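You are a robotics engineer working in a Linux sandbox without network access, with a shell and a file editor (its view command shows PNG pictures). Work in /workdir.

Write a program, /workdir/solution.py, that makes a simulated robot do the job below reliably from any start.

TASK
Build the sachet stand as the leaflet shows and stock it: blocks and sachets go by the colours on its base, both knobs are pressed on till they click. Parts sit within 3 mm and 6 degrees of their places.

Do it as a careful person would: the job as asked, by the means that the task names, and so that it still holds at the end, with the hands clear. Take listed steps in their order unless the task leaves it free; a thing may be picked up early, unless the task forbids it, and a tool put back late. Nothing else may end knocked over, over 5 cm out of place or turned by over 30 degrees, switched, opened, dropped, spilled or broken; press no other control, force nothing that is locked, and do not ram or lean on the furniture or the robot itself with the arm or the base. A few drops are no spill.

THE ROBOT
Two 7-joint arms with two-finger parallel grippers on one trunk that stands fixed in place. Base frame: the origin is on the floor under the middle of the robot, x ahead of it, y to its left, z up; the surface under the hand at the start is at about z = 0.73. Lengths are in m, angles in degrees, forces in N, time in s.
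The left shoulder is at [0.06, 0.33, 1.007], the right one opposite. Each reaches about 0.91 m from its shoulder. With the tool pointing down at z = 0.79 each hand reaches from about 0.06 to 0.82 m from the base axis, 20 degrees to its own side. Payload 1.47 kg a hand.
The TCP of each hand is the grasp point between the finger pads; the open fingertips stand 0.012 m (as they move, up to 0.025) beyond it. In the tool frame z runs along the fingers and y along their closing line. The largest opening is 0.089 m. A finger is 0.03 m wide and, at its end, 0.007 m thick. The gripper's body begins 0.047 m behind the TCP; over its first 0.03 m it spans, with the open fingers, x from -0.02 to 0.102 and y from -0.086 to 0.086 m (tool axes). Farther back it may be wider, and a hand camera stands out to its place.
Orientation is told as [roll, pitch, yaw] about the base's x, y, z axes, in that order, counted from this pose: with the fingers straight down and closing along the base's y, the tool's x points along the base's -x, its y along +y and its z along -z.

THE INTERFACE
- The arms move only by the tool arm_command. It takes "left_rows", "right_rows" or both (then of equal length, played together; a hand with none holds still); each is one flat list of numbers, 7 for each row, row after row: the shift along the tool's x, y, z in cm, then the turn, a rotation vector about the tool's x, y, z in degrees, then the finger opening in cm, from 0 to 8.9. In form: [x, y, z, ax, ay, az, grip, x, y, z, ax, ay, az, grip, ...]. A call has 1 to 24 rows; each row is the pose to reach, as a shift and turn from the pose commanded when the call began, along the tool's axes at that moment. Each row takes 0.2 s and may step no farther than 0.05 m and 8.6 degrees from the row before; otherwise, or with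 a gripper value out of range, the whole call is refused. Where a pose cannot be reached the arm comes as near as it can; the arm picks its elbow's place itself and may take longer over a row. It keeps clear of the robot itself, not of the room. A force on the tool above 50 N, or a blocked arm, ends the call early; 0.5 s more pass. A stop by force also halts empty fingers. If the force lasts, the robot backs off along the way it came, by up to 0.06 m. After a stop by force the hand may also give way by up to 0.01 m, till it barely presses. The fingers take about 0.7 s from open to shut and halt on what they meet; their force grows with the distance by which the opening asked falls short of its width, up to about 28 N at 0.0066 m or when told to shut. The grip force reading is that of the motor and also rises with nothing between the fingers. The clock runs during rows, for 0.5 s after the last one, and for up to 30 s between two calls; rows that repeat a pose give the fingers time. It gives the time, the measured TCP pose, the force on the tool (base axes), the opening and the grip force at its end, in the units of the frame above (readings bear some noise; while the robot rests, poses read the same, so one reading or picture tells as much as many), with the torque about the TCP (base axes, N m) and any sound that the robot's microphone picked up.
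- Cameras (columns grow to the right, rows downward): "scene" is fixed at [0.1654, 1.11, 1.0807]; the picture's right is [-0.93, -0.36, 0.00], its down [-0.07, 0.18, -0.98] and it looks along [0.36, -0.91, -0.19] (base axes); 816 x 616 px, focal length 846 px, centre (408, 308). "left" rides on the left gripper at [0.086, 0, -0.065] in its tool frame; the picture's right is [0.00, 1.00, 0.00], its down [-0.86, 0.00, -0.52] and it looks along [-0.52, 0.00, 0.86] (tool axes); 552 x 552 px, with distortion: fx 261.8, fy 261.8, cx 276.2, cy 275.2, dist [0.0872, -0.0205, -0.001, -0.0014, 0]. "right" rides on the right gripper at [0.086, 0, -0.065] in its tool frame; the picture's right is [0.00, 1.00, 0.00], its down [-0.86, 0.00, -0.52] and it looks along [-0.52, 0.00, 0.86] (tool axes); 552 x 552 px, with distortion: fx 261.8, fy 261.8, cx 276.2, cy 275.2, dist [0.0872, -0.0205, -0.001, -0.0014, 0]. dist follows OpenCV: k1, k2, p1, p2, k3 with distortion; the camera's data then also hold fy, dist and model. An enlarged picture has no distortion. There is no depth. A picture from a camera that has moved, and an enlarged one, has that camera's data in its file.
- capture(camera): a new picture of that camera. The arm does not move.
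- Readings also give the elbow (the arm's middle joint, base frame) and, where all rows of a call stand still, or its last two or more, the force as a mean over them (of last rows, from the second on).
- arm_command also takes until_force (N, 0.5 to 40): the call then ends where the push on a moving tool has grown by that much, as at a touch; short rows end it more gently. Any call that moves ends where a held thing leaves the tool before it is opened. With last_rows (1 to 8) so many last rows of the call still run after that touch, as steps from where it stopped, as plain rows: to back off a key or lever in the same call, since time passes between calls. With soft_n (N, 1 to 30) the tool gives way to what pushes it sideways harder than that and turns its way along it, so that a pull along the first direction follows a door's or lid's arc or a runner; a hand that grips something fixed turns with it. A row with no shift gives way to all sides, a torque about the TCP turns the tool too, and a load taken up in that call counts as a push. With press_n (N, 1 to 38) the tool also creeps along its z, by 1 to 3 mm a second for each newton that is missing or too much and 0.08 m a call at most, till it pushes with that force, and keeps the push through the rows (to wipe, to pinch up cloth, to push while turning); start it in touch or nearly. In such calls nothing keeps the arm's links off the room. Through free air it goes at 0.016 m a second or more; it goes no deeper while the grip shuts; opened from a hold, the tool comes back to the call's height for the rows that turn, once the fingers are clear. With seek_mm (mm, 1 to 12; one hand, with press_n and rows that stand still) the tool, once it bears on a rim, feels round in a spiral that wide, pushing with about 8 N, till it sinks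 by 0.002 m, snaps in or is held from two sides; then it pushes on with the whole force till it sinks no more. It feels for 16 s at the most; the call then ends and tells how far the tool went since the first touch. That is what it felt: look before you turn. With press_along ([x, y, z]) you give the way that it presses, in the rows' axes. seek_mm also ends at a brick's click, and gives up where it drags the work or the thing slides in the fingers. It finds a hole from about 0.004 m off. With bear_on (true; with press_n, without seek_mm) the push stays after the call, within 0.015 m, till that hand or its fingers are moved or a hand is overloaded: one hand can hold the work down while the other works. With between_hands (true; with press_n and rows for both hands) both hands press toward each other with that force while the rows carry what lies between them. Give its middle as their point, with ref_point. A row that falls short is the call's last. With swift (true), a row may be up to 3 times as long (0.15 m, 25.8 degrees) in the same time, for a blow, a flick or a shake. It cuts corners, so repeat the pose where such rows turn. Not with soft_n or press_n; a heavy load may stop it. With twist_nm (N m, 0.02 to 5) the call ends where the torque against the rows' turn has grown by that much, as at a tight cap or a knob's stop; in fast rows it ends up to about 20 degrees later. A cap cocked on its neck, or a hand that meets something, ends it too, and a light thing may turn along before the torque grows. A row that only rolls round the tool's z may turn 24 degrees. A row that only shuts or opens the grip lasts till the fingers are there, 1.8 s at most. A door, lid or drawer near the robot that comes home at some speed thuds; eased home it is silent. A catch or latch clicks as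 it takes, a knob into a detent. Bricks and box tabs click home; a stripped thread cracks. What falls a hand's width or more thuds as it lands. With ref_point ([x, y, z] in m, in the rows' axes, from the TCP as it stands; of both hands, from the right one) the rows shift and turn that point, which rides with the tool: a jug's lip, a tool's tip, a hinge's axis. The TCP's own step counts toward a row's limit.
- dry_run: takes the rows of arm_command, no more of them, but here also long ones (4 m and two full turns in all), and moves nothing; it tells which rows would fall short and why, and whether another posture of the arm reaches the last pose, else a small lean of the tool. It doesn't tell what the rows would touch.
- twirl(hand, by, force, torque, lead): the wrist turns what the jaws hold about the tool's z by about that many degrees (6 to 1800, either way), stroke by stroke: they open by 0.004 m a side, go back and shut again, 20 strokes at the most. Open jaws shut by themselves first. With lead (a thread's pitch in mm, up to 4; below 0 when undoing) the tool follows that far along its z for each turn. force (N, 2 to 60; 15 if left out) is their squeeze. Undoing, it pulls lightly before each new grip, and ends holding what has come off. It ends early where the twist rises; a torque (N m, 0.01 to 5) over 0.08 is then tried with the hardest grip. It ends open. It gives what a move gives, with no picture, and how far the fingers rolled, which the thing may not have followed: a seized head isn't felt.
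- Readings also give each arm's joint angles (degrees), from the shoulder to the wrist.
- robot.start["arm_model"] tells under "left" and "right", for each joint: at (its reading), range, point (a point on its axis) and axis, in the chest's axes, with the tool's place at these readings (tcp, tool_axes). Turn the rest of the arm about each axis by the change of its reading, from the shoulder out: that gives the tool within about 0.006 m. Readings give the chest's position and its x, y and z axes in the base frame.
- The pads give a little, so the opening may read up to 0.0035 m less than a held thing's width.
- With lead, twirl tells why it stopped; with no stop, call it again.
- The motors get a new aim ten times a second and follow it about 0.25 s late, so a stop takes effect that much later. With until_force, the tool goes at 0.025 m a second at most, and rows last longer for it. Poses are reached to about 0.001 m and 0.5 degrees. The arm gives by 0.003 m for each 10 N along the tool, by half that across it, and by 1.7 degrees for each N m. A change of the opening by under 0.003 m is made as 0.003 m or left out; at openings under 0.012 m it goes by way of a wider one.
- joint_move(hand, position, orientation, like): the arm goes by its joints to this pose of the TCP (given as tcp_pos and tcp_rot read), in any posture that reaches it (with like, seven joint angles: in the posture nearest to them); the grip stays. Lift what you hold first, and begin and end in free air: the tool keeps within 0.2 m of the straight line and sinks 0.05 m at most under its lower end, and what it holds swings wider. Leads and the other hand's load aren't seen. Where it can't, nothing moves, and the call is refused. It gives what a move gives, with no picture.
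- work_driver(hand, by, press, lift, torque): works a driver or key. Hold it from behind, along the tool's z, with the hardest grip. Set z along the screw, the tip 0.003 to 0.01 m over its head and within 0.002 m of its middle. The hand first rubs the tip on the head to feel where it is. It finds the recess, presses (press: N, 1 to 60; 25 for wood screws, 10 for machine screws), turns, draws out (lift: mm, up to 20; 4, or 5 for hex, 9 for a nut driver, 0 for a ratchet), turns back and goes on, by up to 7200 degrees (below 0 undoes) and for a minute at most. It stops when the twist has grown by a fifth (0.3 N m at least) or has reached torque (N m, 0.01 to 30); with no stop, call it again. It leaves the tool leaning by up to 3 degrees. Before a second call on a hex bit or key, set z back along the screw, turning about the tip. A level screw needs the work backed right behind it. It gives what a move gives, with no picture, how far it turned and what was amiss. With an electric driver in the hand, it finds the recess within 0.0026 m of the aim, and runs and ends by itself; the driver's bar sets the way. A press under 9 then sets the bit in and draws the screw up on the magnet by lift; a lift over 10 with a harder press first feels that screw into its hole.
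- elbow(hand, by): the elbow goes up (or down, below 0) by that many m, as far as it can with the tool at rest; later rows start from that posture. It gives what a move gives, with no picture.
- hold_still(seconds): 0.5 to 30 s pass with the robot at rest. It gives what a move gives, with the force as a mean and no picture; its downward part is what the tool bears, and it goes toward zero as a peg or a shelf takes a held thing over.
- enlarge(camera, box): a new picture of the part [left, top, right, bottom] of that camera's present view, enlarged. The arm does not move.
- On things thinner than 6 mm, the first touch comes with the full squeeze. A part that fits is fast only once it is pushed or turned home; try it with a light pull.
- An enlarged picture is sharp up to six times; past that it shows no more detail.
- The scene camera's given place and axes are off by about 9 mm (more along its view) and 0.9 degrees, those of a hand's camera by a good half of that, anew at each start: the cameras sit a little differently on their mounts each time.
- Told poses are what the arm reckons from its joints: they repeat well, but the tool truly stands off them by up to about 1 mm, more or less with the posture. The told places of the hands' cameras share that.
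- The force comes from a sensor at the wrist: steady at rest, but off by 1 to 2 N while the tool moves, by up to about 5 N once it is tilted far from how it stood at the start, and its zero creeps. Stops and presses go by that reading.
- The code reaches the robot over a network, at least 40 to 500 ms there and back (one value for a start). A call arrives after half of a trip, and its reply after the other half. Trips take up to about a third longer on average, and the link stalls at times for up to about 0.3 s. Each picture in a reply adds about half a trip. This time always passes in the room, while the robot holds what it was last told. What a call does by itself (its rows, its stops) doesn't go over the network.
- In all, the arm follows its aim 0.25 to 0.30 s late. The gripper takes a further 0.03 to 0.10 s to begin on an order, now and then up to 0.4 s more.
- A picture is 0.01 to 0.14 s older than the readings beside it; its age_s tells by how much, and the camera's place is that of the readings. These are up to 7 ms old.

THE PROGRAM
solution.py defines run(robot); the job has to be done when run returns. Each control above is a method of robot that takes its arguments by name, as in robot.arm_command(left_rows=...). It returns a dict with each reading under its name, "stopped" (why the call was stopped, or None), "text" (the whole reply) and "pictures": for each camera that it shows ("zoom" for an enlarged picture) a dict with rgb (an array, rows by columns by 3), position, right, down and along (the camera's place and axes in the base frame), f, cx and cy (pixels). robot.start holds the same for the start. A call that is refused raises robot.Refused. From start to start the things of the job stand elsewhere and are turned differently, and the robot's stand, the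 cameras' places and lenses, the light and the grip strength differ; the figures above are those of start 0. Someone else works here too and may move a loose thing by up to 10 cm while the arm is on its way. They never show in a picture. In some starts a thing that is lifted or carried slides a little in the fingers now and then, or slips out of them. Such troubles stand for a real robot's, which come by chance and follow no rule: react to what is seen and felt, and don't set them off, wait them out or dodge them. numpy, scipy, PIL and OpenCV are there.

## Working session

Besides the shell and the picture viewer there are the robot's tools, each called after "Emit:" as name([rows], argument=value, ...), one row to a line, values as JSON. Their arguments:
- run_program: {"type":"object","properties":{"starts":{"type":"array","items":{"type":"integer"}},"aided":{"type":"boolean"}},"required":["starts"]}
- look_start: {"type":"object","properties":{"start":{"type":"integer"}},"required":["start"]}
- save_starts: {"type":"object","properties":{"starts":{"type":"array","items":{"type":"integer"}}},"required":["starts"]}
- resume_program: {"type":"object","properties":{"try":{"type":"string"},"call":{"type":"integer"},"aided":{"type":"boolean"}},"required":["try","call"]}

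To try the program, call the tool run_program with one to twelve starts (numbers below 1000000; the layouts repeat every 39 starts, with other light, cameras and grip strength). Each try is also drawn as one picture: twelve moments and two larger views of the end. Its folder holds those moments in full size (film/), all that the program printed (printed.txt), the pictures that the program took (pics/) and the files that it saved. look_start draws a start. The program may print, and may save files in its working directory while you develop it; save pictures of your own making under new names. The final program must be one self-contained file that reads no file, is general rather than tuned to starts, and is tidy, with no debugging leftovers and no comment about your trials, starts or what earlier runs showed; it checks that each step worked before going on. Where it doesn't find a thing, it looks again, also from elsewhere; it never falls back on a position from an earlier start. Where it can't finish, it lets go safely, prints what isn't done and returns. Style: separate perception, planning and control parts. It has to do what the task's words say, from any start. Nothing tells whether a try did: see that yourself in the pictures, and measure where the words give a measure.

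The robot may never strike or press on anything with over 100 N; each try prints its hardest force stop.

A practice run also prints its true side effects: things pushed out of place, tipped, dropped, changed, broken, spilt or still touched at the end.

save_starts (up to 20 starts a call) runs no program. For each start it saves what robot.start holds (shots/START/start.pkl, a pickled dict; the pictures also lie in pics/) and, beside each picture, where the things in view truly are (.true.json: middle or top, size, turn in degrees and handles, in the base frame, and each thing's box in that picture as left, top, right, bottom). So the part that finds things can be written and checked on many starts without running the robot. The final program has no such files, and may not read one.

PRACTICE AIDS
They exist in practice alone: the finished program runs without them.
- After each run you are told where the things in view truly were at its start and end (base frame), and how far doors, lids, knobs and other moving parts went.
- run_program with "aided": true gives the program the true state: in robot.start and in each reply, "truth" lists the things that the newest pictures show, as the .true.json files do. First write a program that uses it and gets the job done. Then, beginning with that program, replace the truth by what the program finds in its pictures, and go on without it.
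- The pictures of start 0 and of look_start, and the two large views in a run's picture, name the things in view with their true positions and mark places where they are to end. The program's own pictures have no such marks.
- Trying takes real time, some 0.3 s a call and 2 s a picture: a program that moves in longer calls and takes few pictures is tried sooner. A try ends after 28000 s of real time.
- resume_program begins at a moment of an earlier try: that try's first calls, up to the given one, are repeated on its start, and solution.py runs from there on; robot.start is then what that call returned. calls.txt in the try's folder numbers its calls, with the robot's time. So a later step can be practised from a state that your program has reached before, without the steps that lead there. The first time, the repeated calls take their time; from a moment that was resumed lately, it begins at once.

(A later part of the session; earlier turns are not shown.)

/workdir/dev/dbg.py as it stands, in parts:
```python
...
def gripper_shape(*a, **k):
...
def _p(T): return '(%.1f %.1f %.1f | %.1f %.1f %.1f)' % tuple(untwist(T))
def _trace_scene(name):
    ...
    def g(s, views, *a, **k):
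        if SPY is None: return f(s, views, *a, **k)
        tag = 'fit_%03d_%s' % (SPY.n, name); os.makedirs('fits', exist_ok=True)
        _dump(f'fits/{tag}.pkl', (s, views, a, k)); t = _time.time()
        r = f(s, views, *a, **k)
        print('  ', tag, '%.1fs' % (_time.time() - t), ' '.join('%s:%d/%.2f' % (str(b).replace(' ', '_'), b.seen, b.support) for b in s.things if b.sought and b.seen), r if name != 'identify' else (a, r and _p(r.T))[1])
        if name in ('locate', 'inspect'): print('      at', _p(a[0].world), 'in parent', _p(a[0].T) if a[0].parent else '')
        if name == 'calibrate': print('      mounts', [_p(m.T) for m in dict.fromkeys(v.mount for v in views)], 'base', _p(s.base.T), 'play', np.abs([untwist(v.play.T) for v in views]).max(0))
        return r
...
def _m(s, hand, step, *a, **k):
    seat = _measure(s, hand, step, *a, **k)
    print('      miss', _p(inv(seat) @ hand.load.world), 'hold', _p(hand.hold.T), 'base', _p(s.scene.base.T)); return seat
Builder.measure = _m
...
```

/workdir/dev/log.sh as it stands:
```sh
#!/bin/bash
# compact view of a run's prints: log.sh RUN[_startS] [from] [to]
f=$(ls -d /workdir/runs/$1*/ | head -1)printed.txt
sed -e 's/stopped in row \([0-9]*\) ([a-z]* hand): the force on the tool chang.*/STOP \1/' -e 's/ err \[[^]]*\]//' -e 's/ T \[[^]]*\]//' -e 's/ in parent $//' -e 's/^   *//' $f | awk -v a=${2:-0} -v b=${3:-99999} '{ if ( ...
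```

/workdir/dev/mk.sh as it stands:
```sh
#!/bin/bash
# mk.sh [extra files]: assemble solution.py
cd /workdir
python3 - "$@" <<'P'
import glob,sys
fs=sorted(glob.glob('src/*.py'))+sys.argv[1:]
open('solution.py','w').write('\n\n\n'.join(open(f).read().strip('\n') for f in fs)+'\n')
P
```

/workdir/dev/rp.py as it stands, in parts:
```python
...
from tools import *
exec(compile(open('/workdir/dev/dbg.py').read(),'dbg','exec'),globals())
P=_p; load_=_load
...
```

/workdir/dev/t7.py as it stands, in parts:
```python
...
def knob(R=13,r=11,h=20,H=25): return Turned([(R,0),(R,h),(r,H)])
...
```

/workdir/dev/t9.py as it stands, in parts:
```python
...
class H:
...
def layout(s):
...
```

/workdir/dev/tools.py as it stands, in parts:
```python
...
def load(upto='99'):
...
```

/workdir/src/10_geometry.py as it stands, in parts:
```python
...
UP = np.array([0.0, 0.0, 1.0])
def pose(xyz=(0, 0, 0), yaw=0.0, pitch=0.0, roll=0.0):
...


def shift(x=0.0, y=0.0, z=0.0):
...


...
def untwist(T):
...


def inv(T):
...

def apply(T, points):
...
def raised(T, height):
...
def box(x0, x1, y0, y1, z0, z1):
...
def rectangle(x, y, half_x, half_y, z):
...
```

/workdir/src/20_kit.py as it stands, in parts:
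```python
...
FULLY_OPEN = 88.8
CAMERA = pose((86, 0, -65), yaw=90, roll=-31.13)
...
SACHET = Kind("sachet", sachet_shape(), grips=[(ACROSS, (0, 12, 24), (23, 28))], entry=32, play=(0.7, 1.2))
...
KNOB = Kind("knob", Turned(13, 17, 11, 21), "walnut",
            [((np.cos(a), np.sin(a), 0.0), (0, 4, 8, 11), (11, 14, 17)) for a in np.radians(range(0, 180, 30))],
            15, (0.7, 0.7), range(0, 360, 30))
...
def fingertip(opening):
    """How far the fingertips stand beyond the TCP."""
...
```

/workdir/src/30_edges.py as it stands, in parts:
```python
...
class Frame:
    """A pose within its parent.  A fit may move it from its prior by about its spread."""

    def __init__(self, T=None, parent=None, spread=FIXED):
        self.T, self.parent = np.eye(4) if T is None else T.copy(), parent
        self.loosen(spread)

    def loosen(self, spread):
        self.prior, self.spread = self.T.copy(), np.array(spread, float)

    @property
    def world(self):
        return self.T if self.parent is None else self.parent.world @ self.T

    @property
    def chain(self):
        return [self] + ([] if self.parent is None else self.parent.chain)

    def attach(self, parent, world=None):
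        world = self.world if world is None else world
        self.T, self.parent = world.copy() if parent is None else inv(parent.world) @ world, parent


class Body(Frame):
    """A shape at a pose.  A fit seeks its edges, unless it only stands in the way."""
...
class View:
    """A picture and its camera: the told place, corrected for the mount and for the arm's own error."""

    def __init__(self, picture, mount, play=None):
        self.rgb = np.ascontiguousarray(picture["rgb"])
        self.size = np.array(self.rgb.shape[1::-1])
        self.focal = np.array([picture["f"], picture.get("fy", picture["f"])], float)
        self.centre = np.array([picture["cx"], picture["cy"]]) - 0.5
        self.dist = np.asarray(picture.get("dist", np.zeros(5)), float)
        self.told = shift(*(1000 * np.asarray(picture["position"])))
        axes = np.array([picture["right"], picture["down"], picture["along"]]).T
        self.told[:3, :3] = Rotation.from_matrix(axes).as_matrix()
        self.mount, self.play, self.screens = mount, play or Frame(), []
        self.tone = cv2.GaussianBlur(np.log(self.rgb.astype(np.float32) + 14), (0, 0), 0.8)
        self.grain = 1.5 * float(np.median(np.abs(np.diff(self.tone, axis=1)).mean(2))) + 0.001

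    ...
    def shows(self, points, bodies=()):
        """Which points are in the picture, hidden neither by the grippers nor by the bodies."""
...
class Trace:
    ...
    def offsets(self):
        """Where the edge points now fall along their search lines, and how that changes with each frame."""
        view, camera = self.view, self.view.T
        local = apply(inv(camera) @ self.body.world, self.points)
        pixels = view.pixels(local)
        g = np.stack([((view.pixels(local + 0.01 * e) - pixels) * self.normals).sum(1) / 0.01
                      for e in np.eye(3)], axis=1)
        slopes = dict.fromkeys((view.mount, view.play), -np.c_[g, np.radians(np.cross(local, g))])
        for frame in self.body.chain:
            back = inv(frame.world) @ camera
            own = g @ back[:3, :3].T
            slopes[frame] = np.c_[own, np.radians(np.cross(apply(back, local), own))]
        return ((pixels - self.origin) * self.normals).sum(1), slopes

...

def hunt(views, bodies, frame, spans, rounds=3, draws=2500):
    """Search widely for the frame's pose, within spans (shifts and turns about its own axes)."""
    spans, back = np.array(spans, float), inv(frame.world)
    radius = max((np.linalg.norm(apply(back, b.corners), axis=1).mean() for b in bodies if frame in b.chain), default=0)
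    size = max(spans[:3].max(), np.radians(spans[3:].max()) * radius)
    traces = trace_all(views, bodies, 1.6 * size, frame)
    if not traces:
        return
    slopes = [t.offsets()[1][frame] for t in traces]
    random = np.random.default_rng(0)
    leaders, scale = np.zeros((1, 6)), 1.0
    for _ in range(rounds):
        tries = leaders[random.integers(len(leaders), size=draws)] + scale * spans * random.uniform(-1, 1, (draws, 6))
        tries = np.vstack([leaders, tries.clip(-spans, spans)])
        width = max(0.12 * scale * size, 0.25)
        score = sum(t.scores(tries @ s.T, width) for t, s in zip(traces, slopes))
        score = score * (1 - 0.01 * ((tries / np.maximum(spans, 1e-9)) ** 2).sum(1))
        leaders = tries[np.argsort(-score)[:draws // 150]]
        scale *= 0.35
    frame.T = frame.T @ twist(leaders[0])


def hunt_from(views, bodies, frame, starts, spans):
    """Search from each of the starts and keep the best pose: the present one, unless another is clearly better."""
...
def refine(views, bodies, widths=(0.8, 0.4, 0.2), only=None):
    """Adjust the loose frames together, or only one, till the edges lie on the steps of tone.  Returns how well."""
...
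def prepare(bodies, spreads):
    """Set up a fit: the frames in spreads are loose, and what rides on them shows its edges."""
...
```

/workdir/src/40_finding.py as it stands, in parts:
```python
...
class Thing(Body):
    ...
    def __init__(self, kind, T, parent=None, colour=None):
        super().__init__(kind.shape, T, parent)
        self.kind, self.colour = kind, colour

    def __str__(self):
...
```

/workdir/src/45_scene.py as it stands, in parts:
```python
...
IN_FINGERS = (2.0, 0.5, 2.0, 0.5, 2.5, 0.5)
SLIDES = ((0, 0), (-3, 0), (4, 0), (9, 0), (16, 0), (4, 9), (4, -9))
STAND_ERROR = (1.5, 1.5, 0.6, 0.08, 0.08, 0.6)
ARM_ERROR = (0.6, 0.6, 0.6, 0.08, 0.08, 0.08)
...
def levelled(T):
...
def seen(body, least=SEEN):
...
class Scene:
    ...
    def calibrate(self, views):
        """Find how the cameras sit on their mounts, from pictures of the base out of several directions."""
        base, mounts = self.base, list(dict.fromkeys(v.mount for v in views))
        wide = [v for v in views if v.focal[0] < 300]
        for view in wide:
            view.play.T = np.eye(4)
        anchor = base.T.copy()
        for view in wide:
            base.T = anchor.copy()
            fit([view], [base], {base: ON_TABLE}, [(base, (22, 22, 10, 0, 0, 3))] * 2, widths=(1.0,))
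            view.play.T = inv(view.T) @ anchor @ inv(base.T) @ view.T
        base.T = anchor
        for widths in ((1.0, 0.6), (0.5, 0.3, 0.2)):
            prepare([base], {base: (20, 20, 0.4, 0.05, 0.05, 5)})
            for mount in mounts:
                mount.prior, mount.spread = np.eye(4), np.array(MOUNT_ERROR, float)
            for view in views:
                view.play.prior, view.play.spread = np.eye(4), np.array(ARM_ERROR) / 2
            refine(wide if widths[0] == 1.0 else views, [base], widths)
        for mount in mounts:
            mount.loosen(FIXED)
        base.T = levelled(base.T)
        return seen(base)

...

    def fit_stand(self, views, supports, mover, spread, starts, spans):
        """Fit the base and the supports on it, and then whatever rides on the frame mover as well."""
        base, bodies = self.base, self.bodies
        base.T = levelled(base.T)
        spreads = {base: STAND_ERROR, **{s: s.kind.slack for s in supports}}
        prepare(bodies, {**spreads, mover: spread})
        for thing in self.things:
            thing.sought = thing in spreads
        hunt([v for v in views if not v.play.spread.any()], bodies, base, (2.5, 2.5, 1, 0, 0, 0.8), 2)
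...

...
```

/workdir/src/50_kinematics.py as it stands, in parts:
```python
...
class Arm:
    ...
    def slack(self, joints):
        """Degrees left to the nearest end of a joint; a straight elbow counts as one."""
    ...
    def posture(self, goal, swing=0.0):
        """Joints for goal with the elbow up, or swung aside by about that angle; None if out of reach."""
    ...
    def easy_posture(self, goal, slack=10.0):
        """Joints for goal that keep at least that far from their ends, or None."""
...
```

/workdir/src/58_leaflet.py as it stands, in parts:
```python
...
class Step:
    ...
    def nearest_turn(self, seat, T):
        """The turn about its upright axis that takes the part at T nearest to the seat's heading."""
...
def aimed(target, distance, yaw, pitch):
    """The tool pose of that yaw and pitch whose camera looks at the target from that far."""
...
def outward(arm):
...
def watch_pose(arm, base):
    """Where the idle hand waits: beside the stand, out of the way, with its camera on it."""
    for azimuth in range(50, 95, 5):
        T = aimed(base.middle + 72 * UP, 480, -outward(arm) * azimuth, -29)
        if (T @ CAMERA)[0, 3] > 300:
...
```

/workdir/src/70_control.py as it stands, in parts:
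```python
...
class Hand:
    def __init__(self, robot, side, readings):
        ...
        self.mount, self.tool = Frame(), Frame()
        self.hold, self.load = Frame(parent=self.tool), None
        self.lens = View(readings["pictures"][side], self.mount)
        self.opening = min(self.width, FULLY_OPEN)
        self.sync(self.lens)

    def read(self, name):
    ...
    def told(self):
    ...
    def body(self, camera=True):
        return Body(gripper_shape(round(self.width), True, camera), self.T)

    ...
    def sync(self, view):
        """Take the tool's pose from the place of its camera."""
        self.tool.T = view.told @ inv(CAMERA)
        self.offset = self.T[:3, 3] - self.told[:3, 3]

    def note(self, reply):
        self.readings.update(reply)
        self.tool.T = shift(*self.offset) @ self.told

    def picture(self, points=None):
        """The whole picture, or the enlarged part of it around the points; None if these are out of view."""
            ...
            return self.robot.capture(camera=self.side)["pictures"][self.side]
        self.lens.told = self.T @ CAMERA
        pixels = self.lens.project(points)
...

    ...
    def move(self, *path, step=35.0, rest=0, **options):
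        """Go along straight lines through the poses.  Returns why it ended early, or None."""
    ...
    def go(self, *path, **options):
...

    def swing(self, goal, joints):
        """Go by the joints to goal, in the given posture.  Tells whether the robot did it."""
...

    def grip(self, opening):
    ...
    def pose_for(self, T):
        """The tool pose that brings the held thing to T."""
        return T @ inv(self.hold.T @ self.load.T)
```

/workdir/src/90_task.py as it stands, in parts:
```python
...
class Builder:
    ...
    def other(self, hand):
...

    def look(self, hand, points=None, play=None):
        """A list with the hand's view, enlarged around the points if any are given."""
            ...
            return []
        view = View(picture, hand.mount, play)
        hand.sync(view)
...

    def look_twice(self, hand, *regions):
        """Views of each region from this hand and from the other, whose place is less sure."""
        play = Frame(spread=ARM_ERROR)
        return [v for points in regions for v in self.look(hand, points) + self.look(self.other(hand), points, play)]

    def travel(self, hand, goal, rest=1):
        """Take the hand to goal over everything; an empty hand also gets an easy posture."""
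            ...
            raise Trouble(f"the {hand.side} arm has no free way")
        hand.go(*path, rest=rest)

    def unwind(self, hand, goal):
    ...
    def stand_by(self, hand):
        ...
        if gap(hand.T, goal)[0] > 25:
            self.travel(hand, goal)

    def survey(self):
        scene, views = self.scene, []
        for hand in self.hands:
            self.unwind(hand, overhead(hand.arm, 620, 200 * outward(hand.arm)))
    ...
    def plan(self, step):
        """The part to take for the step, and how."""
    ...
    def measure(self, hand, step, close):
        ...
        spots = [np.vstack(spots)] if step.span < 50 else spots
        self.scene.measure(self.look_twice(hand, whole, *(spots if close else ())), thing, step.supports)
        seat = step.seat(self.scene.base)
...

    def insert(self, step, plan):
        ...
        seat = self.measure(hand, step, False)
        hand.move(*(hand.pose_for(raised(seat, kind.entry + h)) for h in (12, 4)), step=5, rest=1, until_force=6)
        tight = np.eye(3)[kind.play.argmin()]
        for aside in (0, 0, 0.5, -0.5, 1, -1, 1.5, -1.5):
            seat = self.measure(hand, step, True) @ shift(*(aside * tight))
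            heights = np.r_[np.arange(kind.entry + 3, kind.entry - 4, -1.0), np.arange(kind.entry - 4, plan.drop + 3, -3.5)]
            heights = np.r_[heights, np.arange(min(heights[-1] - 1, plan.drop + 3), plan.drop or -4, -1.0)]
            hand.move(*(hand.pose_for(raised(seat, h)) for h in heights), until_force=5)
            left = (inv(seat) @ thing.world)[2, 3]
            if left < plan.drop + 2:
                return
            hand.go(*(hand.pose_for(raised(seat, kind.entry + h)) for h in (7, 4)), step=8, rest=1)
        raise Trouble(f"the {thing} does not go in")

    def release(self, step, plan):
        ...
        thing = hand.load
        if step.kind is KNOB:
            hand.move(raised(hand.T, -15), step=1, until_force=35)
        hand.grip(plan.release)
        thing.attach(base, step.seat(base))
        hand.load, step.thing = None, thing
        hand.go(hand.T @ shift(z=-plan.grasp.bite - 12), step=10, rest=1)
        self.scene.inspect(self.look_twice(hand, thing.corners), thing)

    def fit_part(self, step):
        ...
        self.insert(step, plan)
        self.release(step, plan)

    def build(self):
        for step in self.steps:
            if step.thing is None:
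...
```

View /workdir/tmp/m.png

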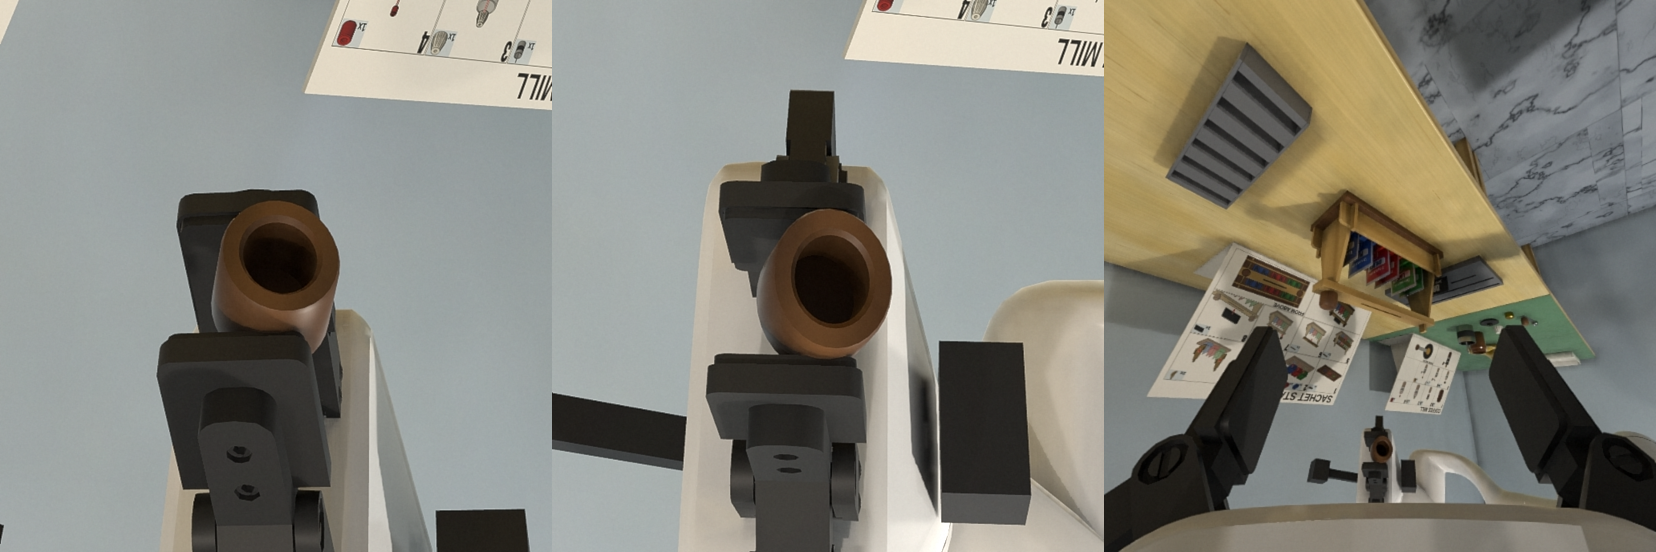

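```bash
cd /workdir; python3 - <<'E'
import re
def sub(f,a,b,n=1):
    s=open(f).read(); assert s.count(a)>=1,(f,a); 
    if n==1: assert s.count(a)==1,(f,a,s.count(a))
    open(f,'w').write(s.replace(a,b))
f='src/30_edges.py'
sub(f,'''    """A picture and its camera: the told place, corrected for the mount and for the arm's own error."""

    def __init__(self, picture, mount, play=None):''','''    """A picture and its camera: the told place, corrected for the mount and for the drift of the arm."""

    def __init__(self, picture, mount, drift=None):''')
sub(f,'''        self.told = shift(*(1000 * np.asarray(picture["position"])))
        axes = np.array([picture["right"], picture["down"], picture["along"]]).T
        self.told[:3, :3] = Rotation.from_matrix(axes).as_matrix()
        self.mount, self.play, self.screens = mount, play or Frame(), []
''','''        camera = shift(*(1000 * np.asarray(picture["position"])))
        axes = np.array([picture["right"], picture["down"], picture["along"]]).T
        camera[:3, :3] = Rotation.from_matrix(axes).as_matrix()
        self.told, self.mount, self.drift, self.screens = camera @ inv(CAMERA), mount, drift or Frame(), []
''')
sub(f,'''    @property
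    def T(self):
        return self.told @ self.mount.T @ self.play.T
''','''    @property
    def tool(self):
        return self.told @ self.drift.T

    @property
    def T(self):
        return self.tool @ CAMERA @ self.mount.T
''')
sub(f,'''        slopes = dict.fromkeys((view.mount, view.play), -np.c_[g, np.radians(np.cross(local, g))])
        for frame in self.body.chain:
            back = inv(frame.world) @ camera
            own = g @ back[:3, :3].T
            slopes[frame] = np.c_[own, np.radians(np.cross(apply(back, local), own))]
''','''        slopes = {}
        for frame, T, sign in [(view.mount, camera, -1), (view.drift, view.tool, -1),
                               *((frame, frame.world, 1) for frame in self.body.chain)]:
            back = inv(T) @ camera
            own = sign * g @ back[:3, :3].T
            slopes[frame] = slopes.get(frame, 0) + np.c_[own, np.radians(np.cross(apply(back, local), own))]
''')
sub(f,'view.play','view.drift',0); sub(f,'v.play','v.drift',0)
sub(f,'def hunt(views, bodies, frame, spans, rounds=3, draws=2500):\n    """Search widely for the frame\'s pose, within spans (shifts and turns about its own axes)."""',
 'def hunt(views, bodies, frame, spans, rounds=3, pull=0.01, draws=2500):\n    """Search widely for the frame\'s pose, within spans (shifts and turns about its own axes)."""')
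sub(f,'score * (1 - 0.01 * (','score * (1 - pull * (')
sub(f,'''    radius = max((np.linalg.norm(apply(back, b.corners), axis=1).mean() for b in bodies if frame in b.chain), default=0)
''','''    radius = max((np.linalg.norm(apply(back, b.corners), axis=1).mean() for b in bodies if frame in b.chain), default=0)
''')
f='src/40_finding.py'
sub(f,'''        self.kind, self.colour = kind, colour
''','''        self.kind, self.colour, self.home = kind, colour, None
''')
f='src/45_scene.py'
sub(f,'view.play.T = inv(view.T) @ anchor @ inv(base.T) @ view.T','view.drift.T = inv(view.tool) @ anchor @ inv(base.T) @ view.tool')
sub(f,'view.play','view.drift',0)
s=open(f).read(); i=s.index('    def fit_stand(')
s=s[:i]+'''    def fit_stand(self, views, drift, mover, spread, starts, spans):
        """Fit the stand and the drift of the working arm, and then whatever rides on the frame mover as well."""
        base, bodies = self.base, self.bodies
        base.T = levelled(base.T)
        frame = [t for t in self.things if t.parent is base and t.kind is not SACHET and t is not mover]
        prepare(bodies, {base: STAND_ERROR, drift: ARM_ERROR, mover: spread, **{t: t.kind.slack for t in frame}})
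        drift.prior = np.eye(4)
        for thing in self.things:
            thing.sought = thing is base or thing in frame
            thing.prior = thing.home if thing in frame else thing.prior
        steady = [v for v in views if v.drift is not drift]
        hunt(steady, bodies, base, (3, 3, 0.5, 0, 0, 0.8), 2, pull=0.03)
        refine(steady, bodies, (0.6, 0.3))
        hunt([v for v in views if v not in steady], bodies, drift, (2, 2, 2, 0, 0, 0), 2, pull=0.1)
        refine(views, bodies, (0.6, 0.3))
        for thing in self.things:
            thing.sought |= mover in thing.chain
        hunt_from(views, bodies, mover, starts, spans)
        refine(views, bodies, (0.4, 0.2))

    def measure(self, views, load):
        """Fit the stand and the held part, which may have slid in the fingers.  Tells whether that shows."""
        hold = load.parent
        down = -hold.world[2, :3] * [1, 0, 1]
        starts = [hold.T @ shift(*(slid * down)) @ pose(pitch=turn) for slid, turn in SLIDES]
        wobble = (0, 0, 0, 2.5 * (load.kind is SACHET), 0, 0)
        self.fit_stand(views, hold.parent, hold, np.add(IN_FINGERS, wobble), starts, np.add((5, 0, 5, 0, 5, 0), wobble))
        return seen(load)

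    def inspect(self, views, drift, thing):
        """Fit a part that has been let go on the stand.  Tells whether it shows."""
        starts = [thing.T, raised(thing.T, thing.kind.entry)]
        self.fit_stand(views, drift, thing, (1, 1, 2, 2, 1, 1), starts, (2, 2, 4, 4, 2, 0))
        return seen(thing)
'''
s=s.replace('STAND_ERROR = (1.5, 1.5, 0.6, 0.08, 0.08, 0.6)','STAND_ERROR = (1.5, 1.5, 0.3, 0.05, 0.05, 0.6)')
open(f,'w').write(s)
f='src/58_leaflet.py'
sub(f,"T = aimed(base.middle + 72 * UP, 480, -outward(arm) * azimuth, -29)","T = aimed(base.middle + 145 * UP, 445, -outward(arm) * azimuth, -37)")
sub(f,'''    @property
    def supports(self):
        return [step.thing for step in self.rests_on]

''','')
f='src/70_control.py'
sub(f,'''        self.hold, self.load = Frame(parent=self.tool), None
''','''        self.drift = Frame(parent=self.tool)
        self.hold, self.load = Frame(parent=self.drift), None
''')
sub(f,'self.tool.T = view.told @ inv(CAMERA)','self.tool.T = view.told.copy()')
sub(f,'self.lens.told = self.T @ CAMERA','self.lens.told = self.drift.world')
sub(f,'Body(gripper_shape(round(self.width), True, camera), self.T)','Body(gripper_shape(round(self.width), True, camera), self.drift.world)')
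sub(f,'return T @ inv(self.hold.T @ self.load.T)','return T @ inv(self.drift.T @ self.hold.T @ self.load.T)')
sub(f,'''        self.readings.update(reply)
''','''        self.readings.update(reply)
        self.heard = str(reply.get("heard", ""))
''')
sub(f,'''        self.opening = min(self.width, FULLY_OPEN)
''','''        self.opening, self.heard = min(self.width, FULLY_OPEN), ""
''')
sub(f,'''    def swing(self''','''    def creep(self, goal, within=0.2):
        """Come down to goal in short calls, each of which takes out some of the sideways error that is left."""
        for height in (2.1, 1.4, 0.7, 0.0):
            if np.linalg.norm((goal - self.T)[:2, 3]) < within or self.move(raised(goal, height), rest=1, until_force=5):
                return

    def press(self, force):
        """Push straight down for a moment.  Tells whether a click was heard."""
        self.play([self.T] * 8, press_n=force, press_along=[float(v) for v in -self.T[2, :3]])
        return "snap" in self.heard or "click" in self.heard

    def swing(self''')
f='src/90_task.py'
s=open(f).read()
s=s.replace('''    def look(self, hand, points=None, play=None):''','''    def look(self, hand, points=None, drift=None):''').replace('View(picture, hand.mount, play)','View(picture, hand.mount, drift)')
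s=s.replace('''        """Views of each region from this hand and from the other, whose place is less sure."""
        play = Frame(spread=ARM_ERROR)
        return [v for points in regions for v in self.look(hand, points) + self.look(self.other(hand), points, play)]
''','''        """Views of each region from the working hand and from the other, which also shows the whole stand."""
        stand = apply(self.scene.base.world, box(-130, 130, -60, 60, 0, 100))
        views = self.look(self.other(hand), np.vstack([stand, *regions]))
        for k, points in enumerate(regions):
            views += self.look(hand, points, hand.drift)
            views += self.look(self.other(hand), points) if k or len(regions) == 1 else []
        return views
''')
s=s.replace('''        hand.go(*path, rest=rest)
''','''        hand.drift.T = np.eye(4)
        hand.go(*path, rest=rest)
''')
s=s.replace('''            self.travel(hand, goal)

    def survey''','''            self.travel(hand, goal)
        if hand.opening < FULLY_OPEN:
            hand.grip(FULLY_OPEN)

    def survey''')
s=s.replace('thing, step.supports)','thing)')
s=s.replace('''        for aside in (0, 0, 0.5, -0.5, 1, -1, 1.5, -1.5):
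            seat = self.measure(hand, step, True) @ shift(*(aside * tight))
            heights = np.r_[np.arange(kind.entry + 3, kind.entry - 4, -1.0),''','''        for aside in (0, 0, 0.5, -0.5, 1, -1, 1.5, -1.5):
            seat = self.measure(hand, step, True) @ shift(*(aside * tight))
            hand.creep(hand.pose_for(raised(seat, kind.entry + 1.5)))
            heights = np.r_[np.arange(kind.entry + 1, kind.entry - 4, -1.0),''')
s=s.replace("if left < plan.drop + 2:","if left < (7 if kind is KNOB else plan.drop + 2):")
s=s.replace("for h in (12, 4))","for h in (12, 4.5))").replace("for h in (7, 4))","for h in (7, 4.5))")
s=s.replace('''        if step.kind is KNOB:
            hand.move(raised(hand.T, -15), step=1, until_force=35)
        hand.grip(plan.release)
        thing.attach(base, step.seat(base))
        hand.load, step.thing = None, thing
        hand.go(hand.T @ shift(z=-plan.grasp.bite - 12), step=10, rest=1)
        self.scene.inspect(self.look_twice(hand, thing.corners), thing)
''','''        turn = step.nearest_turn(step.seat(base), thing.world)
        hand.grip(plan.release)
        thing.attach(base, step.seat(base) @ turn)
        hand.load, step.thing, thing.home = None, thing, step.T @ turn
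        hand.go(hand.T @ shift(z=-plan.grasp.bite - 12), step=10, rest=1)
        self.scene.inspect(self.look_twice(hand, thing.corners), hand.drift, thing)

    def press_home(self, hand, knob):
        """Press a knob down with the shut fingertips till it clicks."""
        hand.grip(0)
        tips = apply(hand.drift.world, rectangle(0, 0, 14, 6, fingertip(0)))
        tip = tips[tips[:, 2] < tips[:, 2].min() + 1.5].mean(0)
        touch = shift(*(apply(knob.world, knob.shape.high[2] * UP) - tip)) @ hand.T
        hand.go(raised(touch, 12), raised(touch, 4), step=10)
        hand.move(raised(touch, -8), step=1, until_force=4)
        clicked = any(hand.press(force) for force in (22, 30, 38))
        hand.opening = 40.0
        hand.go(raised(touch, 8), raised(touch, 25), step=5, rest=1)
        self.scene.inspect(self.look_twice(hand, knob.corners), hand.drift, knob)
        return clicked
''')
s=s.replace('''        self.release(step, plan)
''','''        self.release(step, plan)
        if step.kind is KNOB:
            print("clicked", self.press_home(plan.hand, thing))
''')
open(f,'w').write(s)
f='dev/dbg.py'
sub(f,'v.play.T','v.drift.T')
sub(f,"if name in ('locate', 'inspect'): print('      at', _p(a[0].world), 'in parent', _p(a[0].T) if a[0].parent else '')","if name in ('locate', 'inspect'): th = a[name == 'inspect']; print('      at', _p(th.world), 'in parent', _p(th.T) if th.parent else '')")
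sub(f,"'base', _p(s.scene.base.T)); return seat","'drift', _p(hand.drift.T), 'base', _p(s.scene.base.T)); return seat")
E
cat > dev/t14.py <<'E'
from t9 import *
for s in range(39):
    try: d=pickle.load(open(f'shots/{s}/start.pkl','rb'))
    except Exception: continue
    base,_=layout(s); out=[]
    for side in('left','right'):
        a=H(d,side).arm; T=watch_pose(a,base); j=a.easy_posture(T,0)
        out.append('%s %s slack %s'%(side,T[:3,3].round(),None if j is None else max(round(a.slack(q)) for q in (a.posture(T,w) for w in (0,-25,25,-50,50)) if q is not None)))
    print(s,base.T[:2,3].round(),*out)
E
cd dev; python3 - <<'E'
import os; os.chdir('/workdir'); import sys; sys.path.insert(0,'dev'); exec(open('dev/t14.py').read())
E
```

```text
0 [587.  39.] left [ 391.  273. 1049.] slack 32 right [ 391. -195. 1049.] slack 31
1 [ 668. -114.] left [ 472.  120. 1049.] slack 44 right [ 472. -348. 1049.] slack 47
2 [688. -98.] left [ 492.  136. 1049.] slack 47 right [ 492. -332. 1049.] slack 49
3 [496. -45.] left [ 367.  232. 1049.] slack 34 right [ 367. -322. 1049.] slack 39
4 [562. -41.] left [ 387.  209. 1049.] slack 32 right [ 387. -291. 1049.] slack 35
5 [677. -32.] left [ 481.  202. 1049.] slack 44 right [ 481. -266. 1049.] slack 45
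6 [552.  39.] left [ 377.  289. 1049.] slack 34 right [ 377. -211. 1049.] slack 30
7 [620.  50.] left [ 424.  284. 1049.] slack 37 right [ 424. -184. 1049.] slack 35
8 [543.  88.] left [ 368.  338. 1049.] slack 36 right [ 368. -162. 1049.] slack 29
9 [605. -89.] left [ 409.  145. 1049.] slack 34 right [ 409. -323. 1049.] slack 37
10 [670.  13.] left [ 474.  247. 1049.] slack 43 right [ 474. -221. 1049.] slack 43
11 [626. 104.] left [ 430.  338. 1049.] slack 41 right [ 430. -130. 1049.] slack 37
12 [622. -16.] left [ 426.  218. 1049.] slack 35 right [ 426. -250. 1049.] slack 36
13 [703.  34.] left [ 507.  268. 1049.] slack 49 right [ 507. -200. 1049.] slack 48
14 [546.  13.] left [ 371.  263. 1049.] slack 31 right [ 371. -237. 1049.] slack 30
15 [ 601. -108.] left [ 405.  126. 1049.] slack 34 right [ 405. -342. 1049.] slack 38
16 [554. -83.] left [ 379.  167. 1049.] slack 31 right [ 379. -333. 1049.] slack 37
17 [560. -47.] left [ 385.  203. 1049.] slack 31 right [ 385. -297. 1049.] slack 35
18 [571.  48.] left [ 375.  282. 1049.] slack 31 right [ 375. -186. 1049.] slack 28
19 [631. -42.] left [ 435.  192. 1049.] slack 37 right [ 435. -276. 1049.] slack 38
20 [495.  41.] left [ 366.  318. 1049.] slack 39 right [ 366. -236. 1049.] slack 34
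21 [672. -30.] left [ 476.  204. 1049.] slack 43 right [ 476. -264. 1049.] slack 44
22 [549. -36.] left [ 374.  214. 1049.] slack 30 right [ 374. -286. 1049.] slack 33
23 [606.  49.] left [ 410.  283. 1049.] slack 35 right [ 410. -185. 1049.] slack 33
24 [551. 100.] left [ 376.  350. 1049.] slack 38 right [ 376. -150. 1049.] slack 31
25 [556. -32.] left [ 381.  218. 1049.] slack 31 right [ 381. -282. 1049.] slack 34
26 [654.  43.] left [ 458.  277. 1049.] slack 42 right [ 458. -191. 1049.] slack 40
27 [679.  72.] left [ 483.  306. 1049.] slack 47 right [ 483. -162. 1049.] slack 44
28 [659.   3.] left [ 463.  237. 1049.] slack 41 right [ 463. -231. 1049.] slack 41
29 [570. -50.] left [ 374.  184. 1049.] slack 28 right [ 374. -284. 1049.] slack 31
30 [579. -48.] left [ 383.  186. 1049.] slack 30 right [ 383. -282. 1049.] slack 32
31 [556. -45.] left [ 381.  205. 1049.] slack 31 right [ 381. -295. 1049.] slack 34
32 [598.  -4.] left [ 402.  230. 1049.] slack 32 right [ 402. -238. 1049.] slack 33
33 [611.  50.] left [ 415.  284. 1049.] slack 36 right [ 415. -184. 1049.] slack 34
34 [558. -91.] left [ 383.  159. 1049.] slack 31 right [ 383. -341. 1049.] slack 38
35 [578. -44.] left [ 382.  190. 1049.] slack 29 right [ 382. -278. 1049.] slack 31
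36 [512. -84.] left [ 359.  180. 1049.] slack 30 right [ 359. -348. 1049.] slack 38
37 [610. 123.] left [ 414.  357. 1049.] slack 40 right [ 414. -111. 1049.] slack 36
38 [653.  22.] left [ 457.  256. 1049.] slack 41 right [ 457. -212. 1049.] slack 40
```

```bash
cd /workdir; dev/mk.sh dev/dbg.py; python3 -c "import solution"
```

```text
(no output)
```

Emit:
run_program(starts=[0])

```text
start 0: the program ran to its end; ended at 164 s after 110 calls; force stops 0; side effects: none; picture: runs/016_start0/film.png
truly, at the start (base frame, m): stand base middle [0.587, 0.039, 0.738], turned -83.0 degrees; end board middle [0.527, 0.272, 0.816], turned 0.0 degrees; side rail middle [0.595, 0.348, 0.755], turned 0.0 degrees; end board middle [0.663, 0.272, 0.816], turned 0.0 degrees; side rail middle [0.595, 0.31, 0.755], turned 0.0 degrees; top bar middle [0.459, 0.063, 0.736], turned -82.0 degrees; drinks sign middle [0.595, 0.234, 0.758], turned 0.0 degrees; sachet block middle [0.716, -0.056, 0.748], turned 6.0 degrees; lime sachet middle [0.58, -0.235, 0.775], turned -90.0 degrees; lime sachet middle [0.682, -0.235, 0.775], turned -90.0 degrees; sachet block middle [0.455, -0.145, 0.748], turned -12.0 degrees; cherry sachet middle [0.509, -0.235, 0.775], turned -90.0 degrees; cherry sachet middle [0.611, -0.235, 0.775], turned -90.0 degrees; sachet block middle [0.644, -0.151, 0.748], turned -3.0 degrees; plum sachet middle [0.543, -0.235, 0.775], turned -90.0 degrees; plum sachet middle [0.645, -0.235, 0.775], turned -90.0 degrees
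truly, at the end (base frame, m): stand base middle [0.587, 0.039, 0.738], turned -83.0 degrees; end board middle [0.527, 0.272, 0.816], turned 0.0 degrees; side rail middle [0.595, 0.348, 0.755], turned 0.0 degrees; end board middle [0.663, 0.272, 0.816], turned 0.0 degrees; side rail middle [0.595, 0.31, 0.755], turned 0.0 degrees; top bar middle [0.459, 0.063, 0.736], turned -82.0 degrees; drinks sign middle [0.595, 0.234, 0.758], turned 0.0 degrees; sachet block middle [0.72, -0.143, 0.748], turned 8.0 degrees; lime sachet middle [0.58, -0.235, 0.775], turned -90.0 degrees; lime sachet middle [0.682, -0.235, 0.775], turned -90.0 degrees; sachet block middle [0.586, 0.038, 0.759], turned 8.0 degrees; cherry sachet middle [0.509, -0.235, 0.775], turned -90.0 degrees; cherry sachet middle [0.611, -0.235, 0.775], turned -90.0 degrees; sachet block middle [0.595, -0.026, 0.759], turned 8.0 degrees; plum sachet middle [0.543, -0.235, 0.775], turned -90.0 degrees; plum sachet middle [0.645, -0.235, 0.775], turned -90.0 degrees
1011/0.82 red_block:1031/0.99 blue_block:255/0.99 True
      miss (0.5 0.8 9.4 | 0.4 -0.4 -0.3) hold (-0.0 -0.5 0.5 | 0.2 0.3 0.8) drift (1.4 -0.1 0.7 | 0.1 -0.1 -0.0) base (586.4 39.9 728.9 | 0.0 -0.0 97.5)
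   #87 140s r [586.4  38.2 775.4] F [-0.5, 0.1, -0.7] T [-0.02, -0.09, -0.02] w 0.074  
   #88 142s r [587.3  39.  774.3] F [-0.6, 0.3, -0.8] T [-0.03, -0.1, -0.01] w 0.074  
   #89 142s r [587.2  38.1 774.2] F [-0.3, 0.1, -0.5] T [-0.01, -0.05, -0.01] w 0.074  
   #90 144s r [587.2  39.  772.9] F [-0.6, 0.1, -0.5] T [-0.01, -0.1, -0.01] w 0.074  
   #91 146s r [587.3  37.9 772.1] F [-0.6, 0.2, 0.5] T [-0.05, -0.05, -0.01] w 0.074 stopped in row 7 (right hand): the force on the tool changed 
   fit_096_measure 1.1s base:1003/0.82 red_block:1028/0.97 blue_block:178/0.99 True
      miss (0.3 -0.4 8.9 | -0.4 0.3 0.5) hold (-0.1 -0.5 0.7 | 0.0 0.4 0.5) drift (1.6 -0.1 0.6 | 0.1 -0.0 -0.0) base (586.4 39.9 728.9 | 0.0 -0.0 97.5)
   #97 150s r [587.1  38.3 775.4] F [-0.3, -0.5, -0.4] T [0.07, -0.07, -0.01] w 0.074  
   #98 151s r [585.8  38.  775.7] F [-0.4, 0.0, -0.8] T [0.0, -0.07, -0.01] w 0.074  
   #99 152s r [587.   38.4 773.2] F [-0.4, 0.3, -0.5] T [-0.04, -0.08, -0.01] w 0.074  
   #100 153s r [586.   39.2 774.1] F [-0.4, 0.1, -0.5] T [-0.02, -0.07, 0.0] w 0.074  
   #101 156s r [586.8  37.8 767.2] F [-0.7, 0.1, 1.1] T [-0.07, -0.01, -0.02] w 0.074 stopped in row 10 (right hand): the force on the tool change 
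   fit_106_inspect 0.5s base:917/0.83 red_block:916/0.98 blue_block:477/0.97 True
      at (586.1 38.7 739.7 | -0.4 -0.3 -172.5) in parent (-0.9 0.5 10.9 | 0.3 -0.0 90.0)
fitted: red block
== #106 158s green block right tilt 20 bite 26 at 0 open 89/86 drop 0 cost 3.8 (0.2s)
   fit_108_locate 0.1s green_block:331/1.00 True
      at (715.7 -56.2 729.7 | 0.0 0.0 5.7) in parent 
   fit_110_locate 0.1s green_block:364/0.08 False
      at (715.7 -56.2 729.7 | 0.0 0.0 5.7) in parent 
Traceback (most recent call last):
  File "solution.py", line 1746, in run
    else: _run(SPY)
          ~~~~^^^^^
  File "solution.py", line 1656, in run
    builder.build()
    ~~~~~~~~~~~~~^^
  File "solution.py", line 1635, in build
    self.fit_part(step)
    ~~~~~~~~~~~~~^^^^^^
  File "solution.py", line 1626, in fit_part
    self.pick(thing, plan)
    ~~~~~~~~~^^^^^^^^^^^^^
  File "solution.py", line 1557, in pick
    raise Trouble(f"the {thing} is not where it was")
<run_path>.Trouble: the green block is not where it was
END calls 110 sim 163.9 real 122 waiting 88
```

```bash
cd /workdir; dev/log.sh 016 30 91 | head -70
```

```text
fit_033_calibrate 1.9s base:12238/0.89 True
mounts ['(1.4 -0.8 8.0 | 0.4 -0.1 -0.0)', '(-4.0 1.4 -1.7 | -0.3 0.0 0.3)'] base (587.0 39.2 730.0 | 0.0 0.0 97.5) play [0.48 0.3  0.31 0.03 0.05 0.02]
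fit_033_identify 7.1s rack_of_boards:719/0.70 sign:332/0.73 end_board:799/0.73 end_board:1093/0.81 side_rail:398/0.93 side_rail:472/0.75 (595.0 291.6 729.8 | -0.0 -0.0 0.1)
fit_033_identify 4.1s rack_of_sachets:1352/0.82 sachet:484/0.46 sachet:452/0.67 sachet:368/0.59 sachet:311/0.40 sachet:364/0.60 sachet:405/0.54 (594.9 -234.4 730.2 | 0.1 -0.0 -180.0)
fit_033_identify 2.1s red_block:1579/0.87 (455.1 -144.8 729.8 | 0.0 -0.0 167.2)
fit_033_identify 1.9s green_block:1576/0.76 (716.0 -55.7 729.9 | 0.0 -0.0 5.8)
fit_033_identify 1.7s blue_block:1401/0.87 (644.4 -151.4 729.8 | -0.0 -0.0 177.3)
fit_033_identify 3.1s top_bar:1990/0.80 (459.2 63.2 729.9 | -0.0 -0.0 98.0)
fit_033_identify 0.7s knob:366/0.85 (698.8 126.9 730.0 | 0.0 -0.0 0.2)
fit_033_identify 0.6s knob:391/0.87 (719.0 34.8 730.0 | -0.0 -0.0 0.0)
== #33 55s blue block right tilt 0 bite 26 at 0 open 89/86 drop 0 cost 0.8 (0.2s)
fit_036_locate 0.1s blue_block:365/1.00 True
at (643.7 -152.0 729.5 | -0.0 -0.0 177.2)
fit_038_locate 0.1s blue_block:363/1.00 True
at (644.1 -152.3 729.3 | -0.0 -0.0 177.3)
#39 91s r [ 644.4 -152.8  755.9] F [-0.2, 0.3, -0.3] w 0.0888  
#41 94s r [ 644.1 -152.6  775.8] F [-0.2, 0.4, -0.7] w 0.074  
fit_045_measure 0.8s base:984/0.84 blue_block:827/0.96 True
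miss (0.1 -1.4 29.5 | -0.1 -0.1 -0.2) hold (0.6 -0.4 0.8 | 0.1 0.0 0.2) drift (1.4 -0.0 0.7 | 0.1 0.0 -0.0) base (586.4 39.8 728.9 | 0.0 0.0 97.6)
#46 100s r [595.3 -28.  776.5] F [-0.1, 0.1, -0.5] w 0.074  
fit_050_measure 1.0s base:1080/0.84 blue_block:1077/0.96 True
miss (0.6 -0.0 9.9 | -0.1 -0.0 -0.3) hold (0.7 -0.5 0.8 | 0.1 0.0 0.2) drift (1.5 -0.1 0.7 | 0.0 -0.0 -0.0) base (586.4 39.8 728.9 | 0.1 0.0 97.5)
#51 103s r [596.2 -27.5 775.9] F [-0.4, 0.0, -0.6] w 0.074  
#52 104s r [596.2 -27.3 774.5] F [-0.5, 0.1, -0.7] w 0.074  
#53 105s r [595.5 -28.3 773.8] F [-0.1, 0.1, -0.6] w 0.074  
#54 106s r [596.1 -27.9 772.7] F [-0.1, 0.1, -0.7] w 0.074  
#55 109s r [595.9 -27.5 767.1] F [0.0, 0.2, 0.3] w 0.074 STOP 10
fit_060_inspect 0.4s base:986/0.84 blue_block:940/0.98 True
at (595.0 -25.8 739.8 | -0.3 0.1 -172.5) in parent (-66.1 -0.0 10.9 | 0.1 -0.2 90.0)
fitted: blue block
== #60 112s red block right tilt 0 bite 26 at 0 open 89/86 drop 0 cost 0.7 (0.0s)
fit_062_locate 0.1s red_block:365/1.00 True
at (454.7 -145.7 729.4 | 0.0 -0.0 167.5)
fit_064_locate 0.1s red_block:363/1.00 True
at (454.5 -146.0 729.4 | 0.0 -0.0 167.5)
#65 119s r [ 454.6 -145.9  755.6] F [-0.3, 0.2, -0.1] w 0.0888  
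#67 122s r [ 453.7 -146.2  775.1] F [-0.3, 0.1, -0.5] w 0.074  
fit_071_measure 0.9s base:866/0.84 red_block:761/0.96 blue_block:283/0.95 True
miss (0.9 -1.4 29.8 | -0.4 -0.0 -0.6) hold (-0.3 -0.5 0.7 | 0.1 0.4 0.7) drift (1.5 -0.3 0.5 | 0.1 0.0 -0.0) base (586.4 39.8 729.0 | 0.0 0.0 97.5)
#72 128s r [587.4  38.7 776. ] F [-0.5, 0.1, -0.8] w 0.074  
fit_076_measure 1.2s base:1017/0.82 red_block:1030/0.98 blue_block:258/1.00 True
miss (-0.6 -0.4 9.3 | -0.3 0.1 -0.0) hold (-0.1 -0.5 0.7 | 0.0 0.4 0.5) drift (1.6 -0.3 0.6 | 0.1 -0.1 -0.0) base (586.4 39.8 728.9 | 0.0 -0.0 97.5)
#77 131s r [586.8  38.6 775.9] F [-0.3, 0.2, -0.7] w 0.074  
#78 132s r [586.7  38.5 774. ] F [-0.2, 0.0, -0.8] w 0.074  
#79 133s r [586.8  38.6 774.8] F [-0.2, 0.2, -0.6] w 0.074  
#80 134s r [587.4  37.7 772.4] F [-0.4, 0.0, -0.6] w 0.074  
#81 136s r [587.5  39.6 772. ] F [-0.2, 0.0, 0.6] w 0.074 STOP 7
fit_086_measure 1.2s base:1011/0.82 red_block:1031/0.99 blue_block:255/0.99 True
miss (0.5 0.8 9.4 | 0.4 -0.4 -0.3) hold (-0.0 -0.5 0.5 | 0.2 0.3 0.8) drift (1.4 -0.1 0.7 | 0.1 -0.1 -0.0) base (586.4 39.9 728.9 | 0.0 -0.0 97.5)
#87 140s r [586.4  38.2 775.4] F [-0.5, 0.1, -0.7] w 0.074  
#88 142s r [587.3  39.  774.3] F [-0.6, 0.3, -0.8] w 0.074  
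#89 142s r [587.2  38.1 774.2] F [-0.3, 0.1, -0.5] w 0.074  
#90 144s r [587.2  39.  772.9] F [-0.6, 0.1, -0.5] w 0.074  
#91 146s r [587.3  37.9 772.1] F [-0.6, 0.2, 0.5] w 0.074 STOP 7
```

```bash
cd /workdir; cat > tmp/x1.py <<'E'
RESUME='/workdir/runs/016_start0/state_060.pkl'
def _x(self):
    hand=self.hands[1]; r=hand.robot.r
    hand.go(raised(hand.T,60),rest=2)
    T0=hand.told.copy(); cmd=np.zeros(3); log=[]
    def step(d,n=1,rest=0,**o):
        nonlocal cmd
        rows=[]
        for k in range(n+rest): rows+=[*(np.array(d)*min(1,(k+1)/n)/10),0,0,0,7.0]
        hand.note(r.arm_command(right_rows=[float(v) for v in rows],**o)); cmd=cmd+d
        v=untwist(inv(T0)@hand.told); print('cmd',cmd,'err',v[:3]-cmd,'rot',v[3:],hand.joints)
    print('A'); [step((0,0,0)) for _ in range(3)]
    print('B'); [step((.3,0,0),rest=1) for _ in range(8)]; [step((-.3,0,0),rest=1) for _ in range(8)]
    print('B2'); [step((0,.3,0),rest=1) for _ in range(6)]; [step((0,-.3,0),rest=1) for _ in range(6)]
    print('C'); [step((0,0,1),rest=1) for _ in range(8)]
    print('C2'); [step((0,0,1),rest=1,until_force=5) for _ in range(6)]
    print('D'); 
    for k in range(4): step((0,0,-8),2); step((0,0,8),8,until_force=5)
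    print('E'); [step((0,0,0),rest=6) for _ in range(2)]
Builder.build=_x
E
dev/mk.sh dev/dbg.py tmp/x1.py
```

```text
(no output)
```

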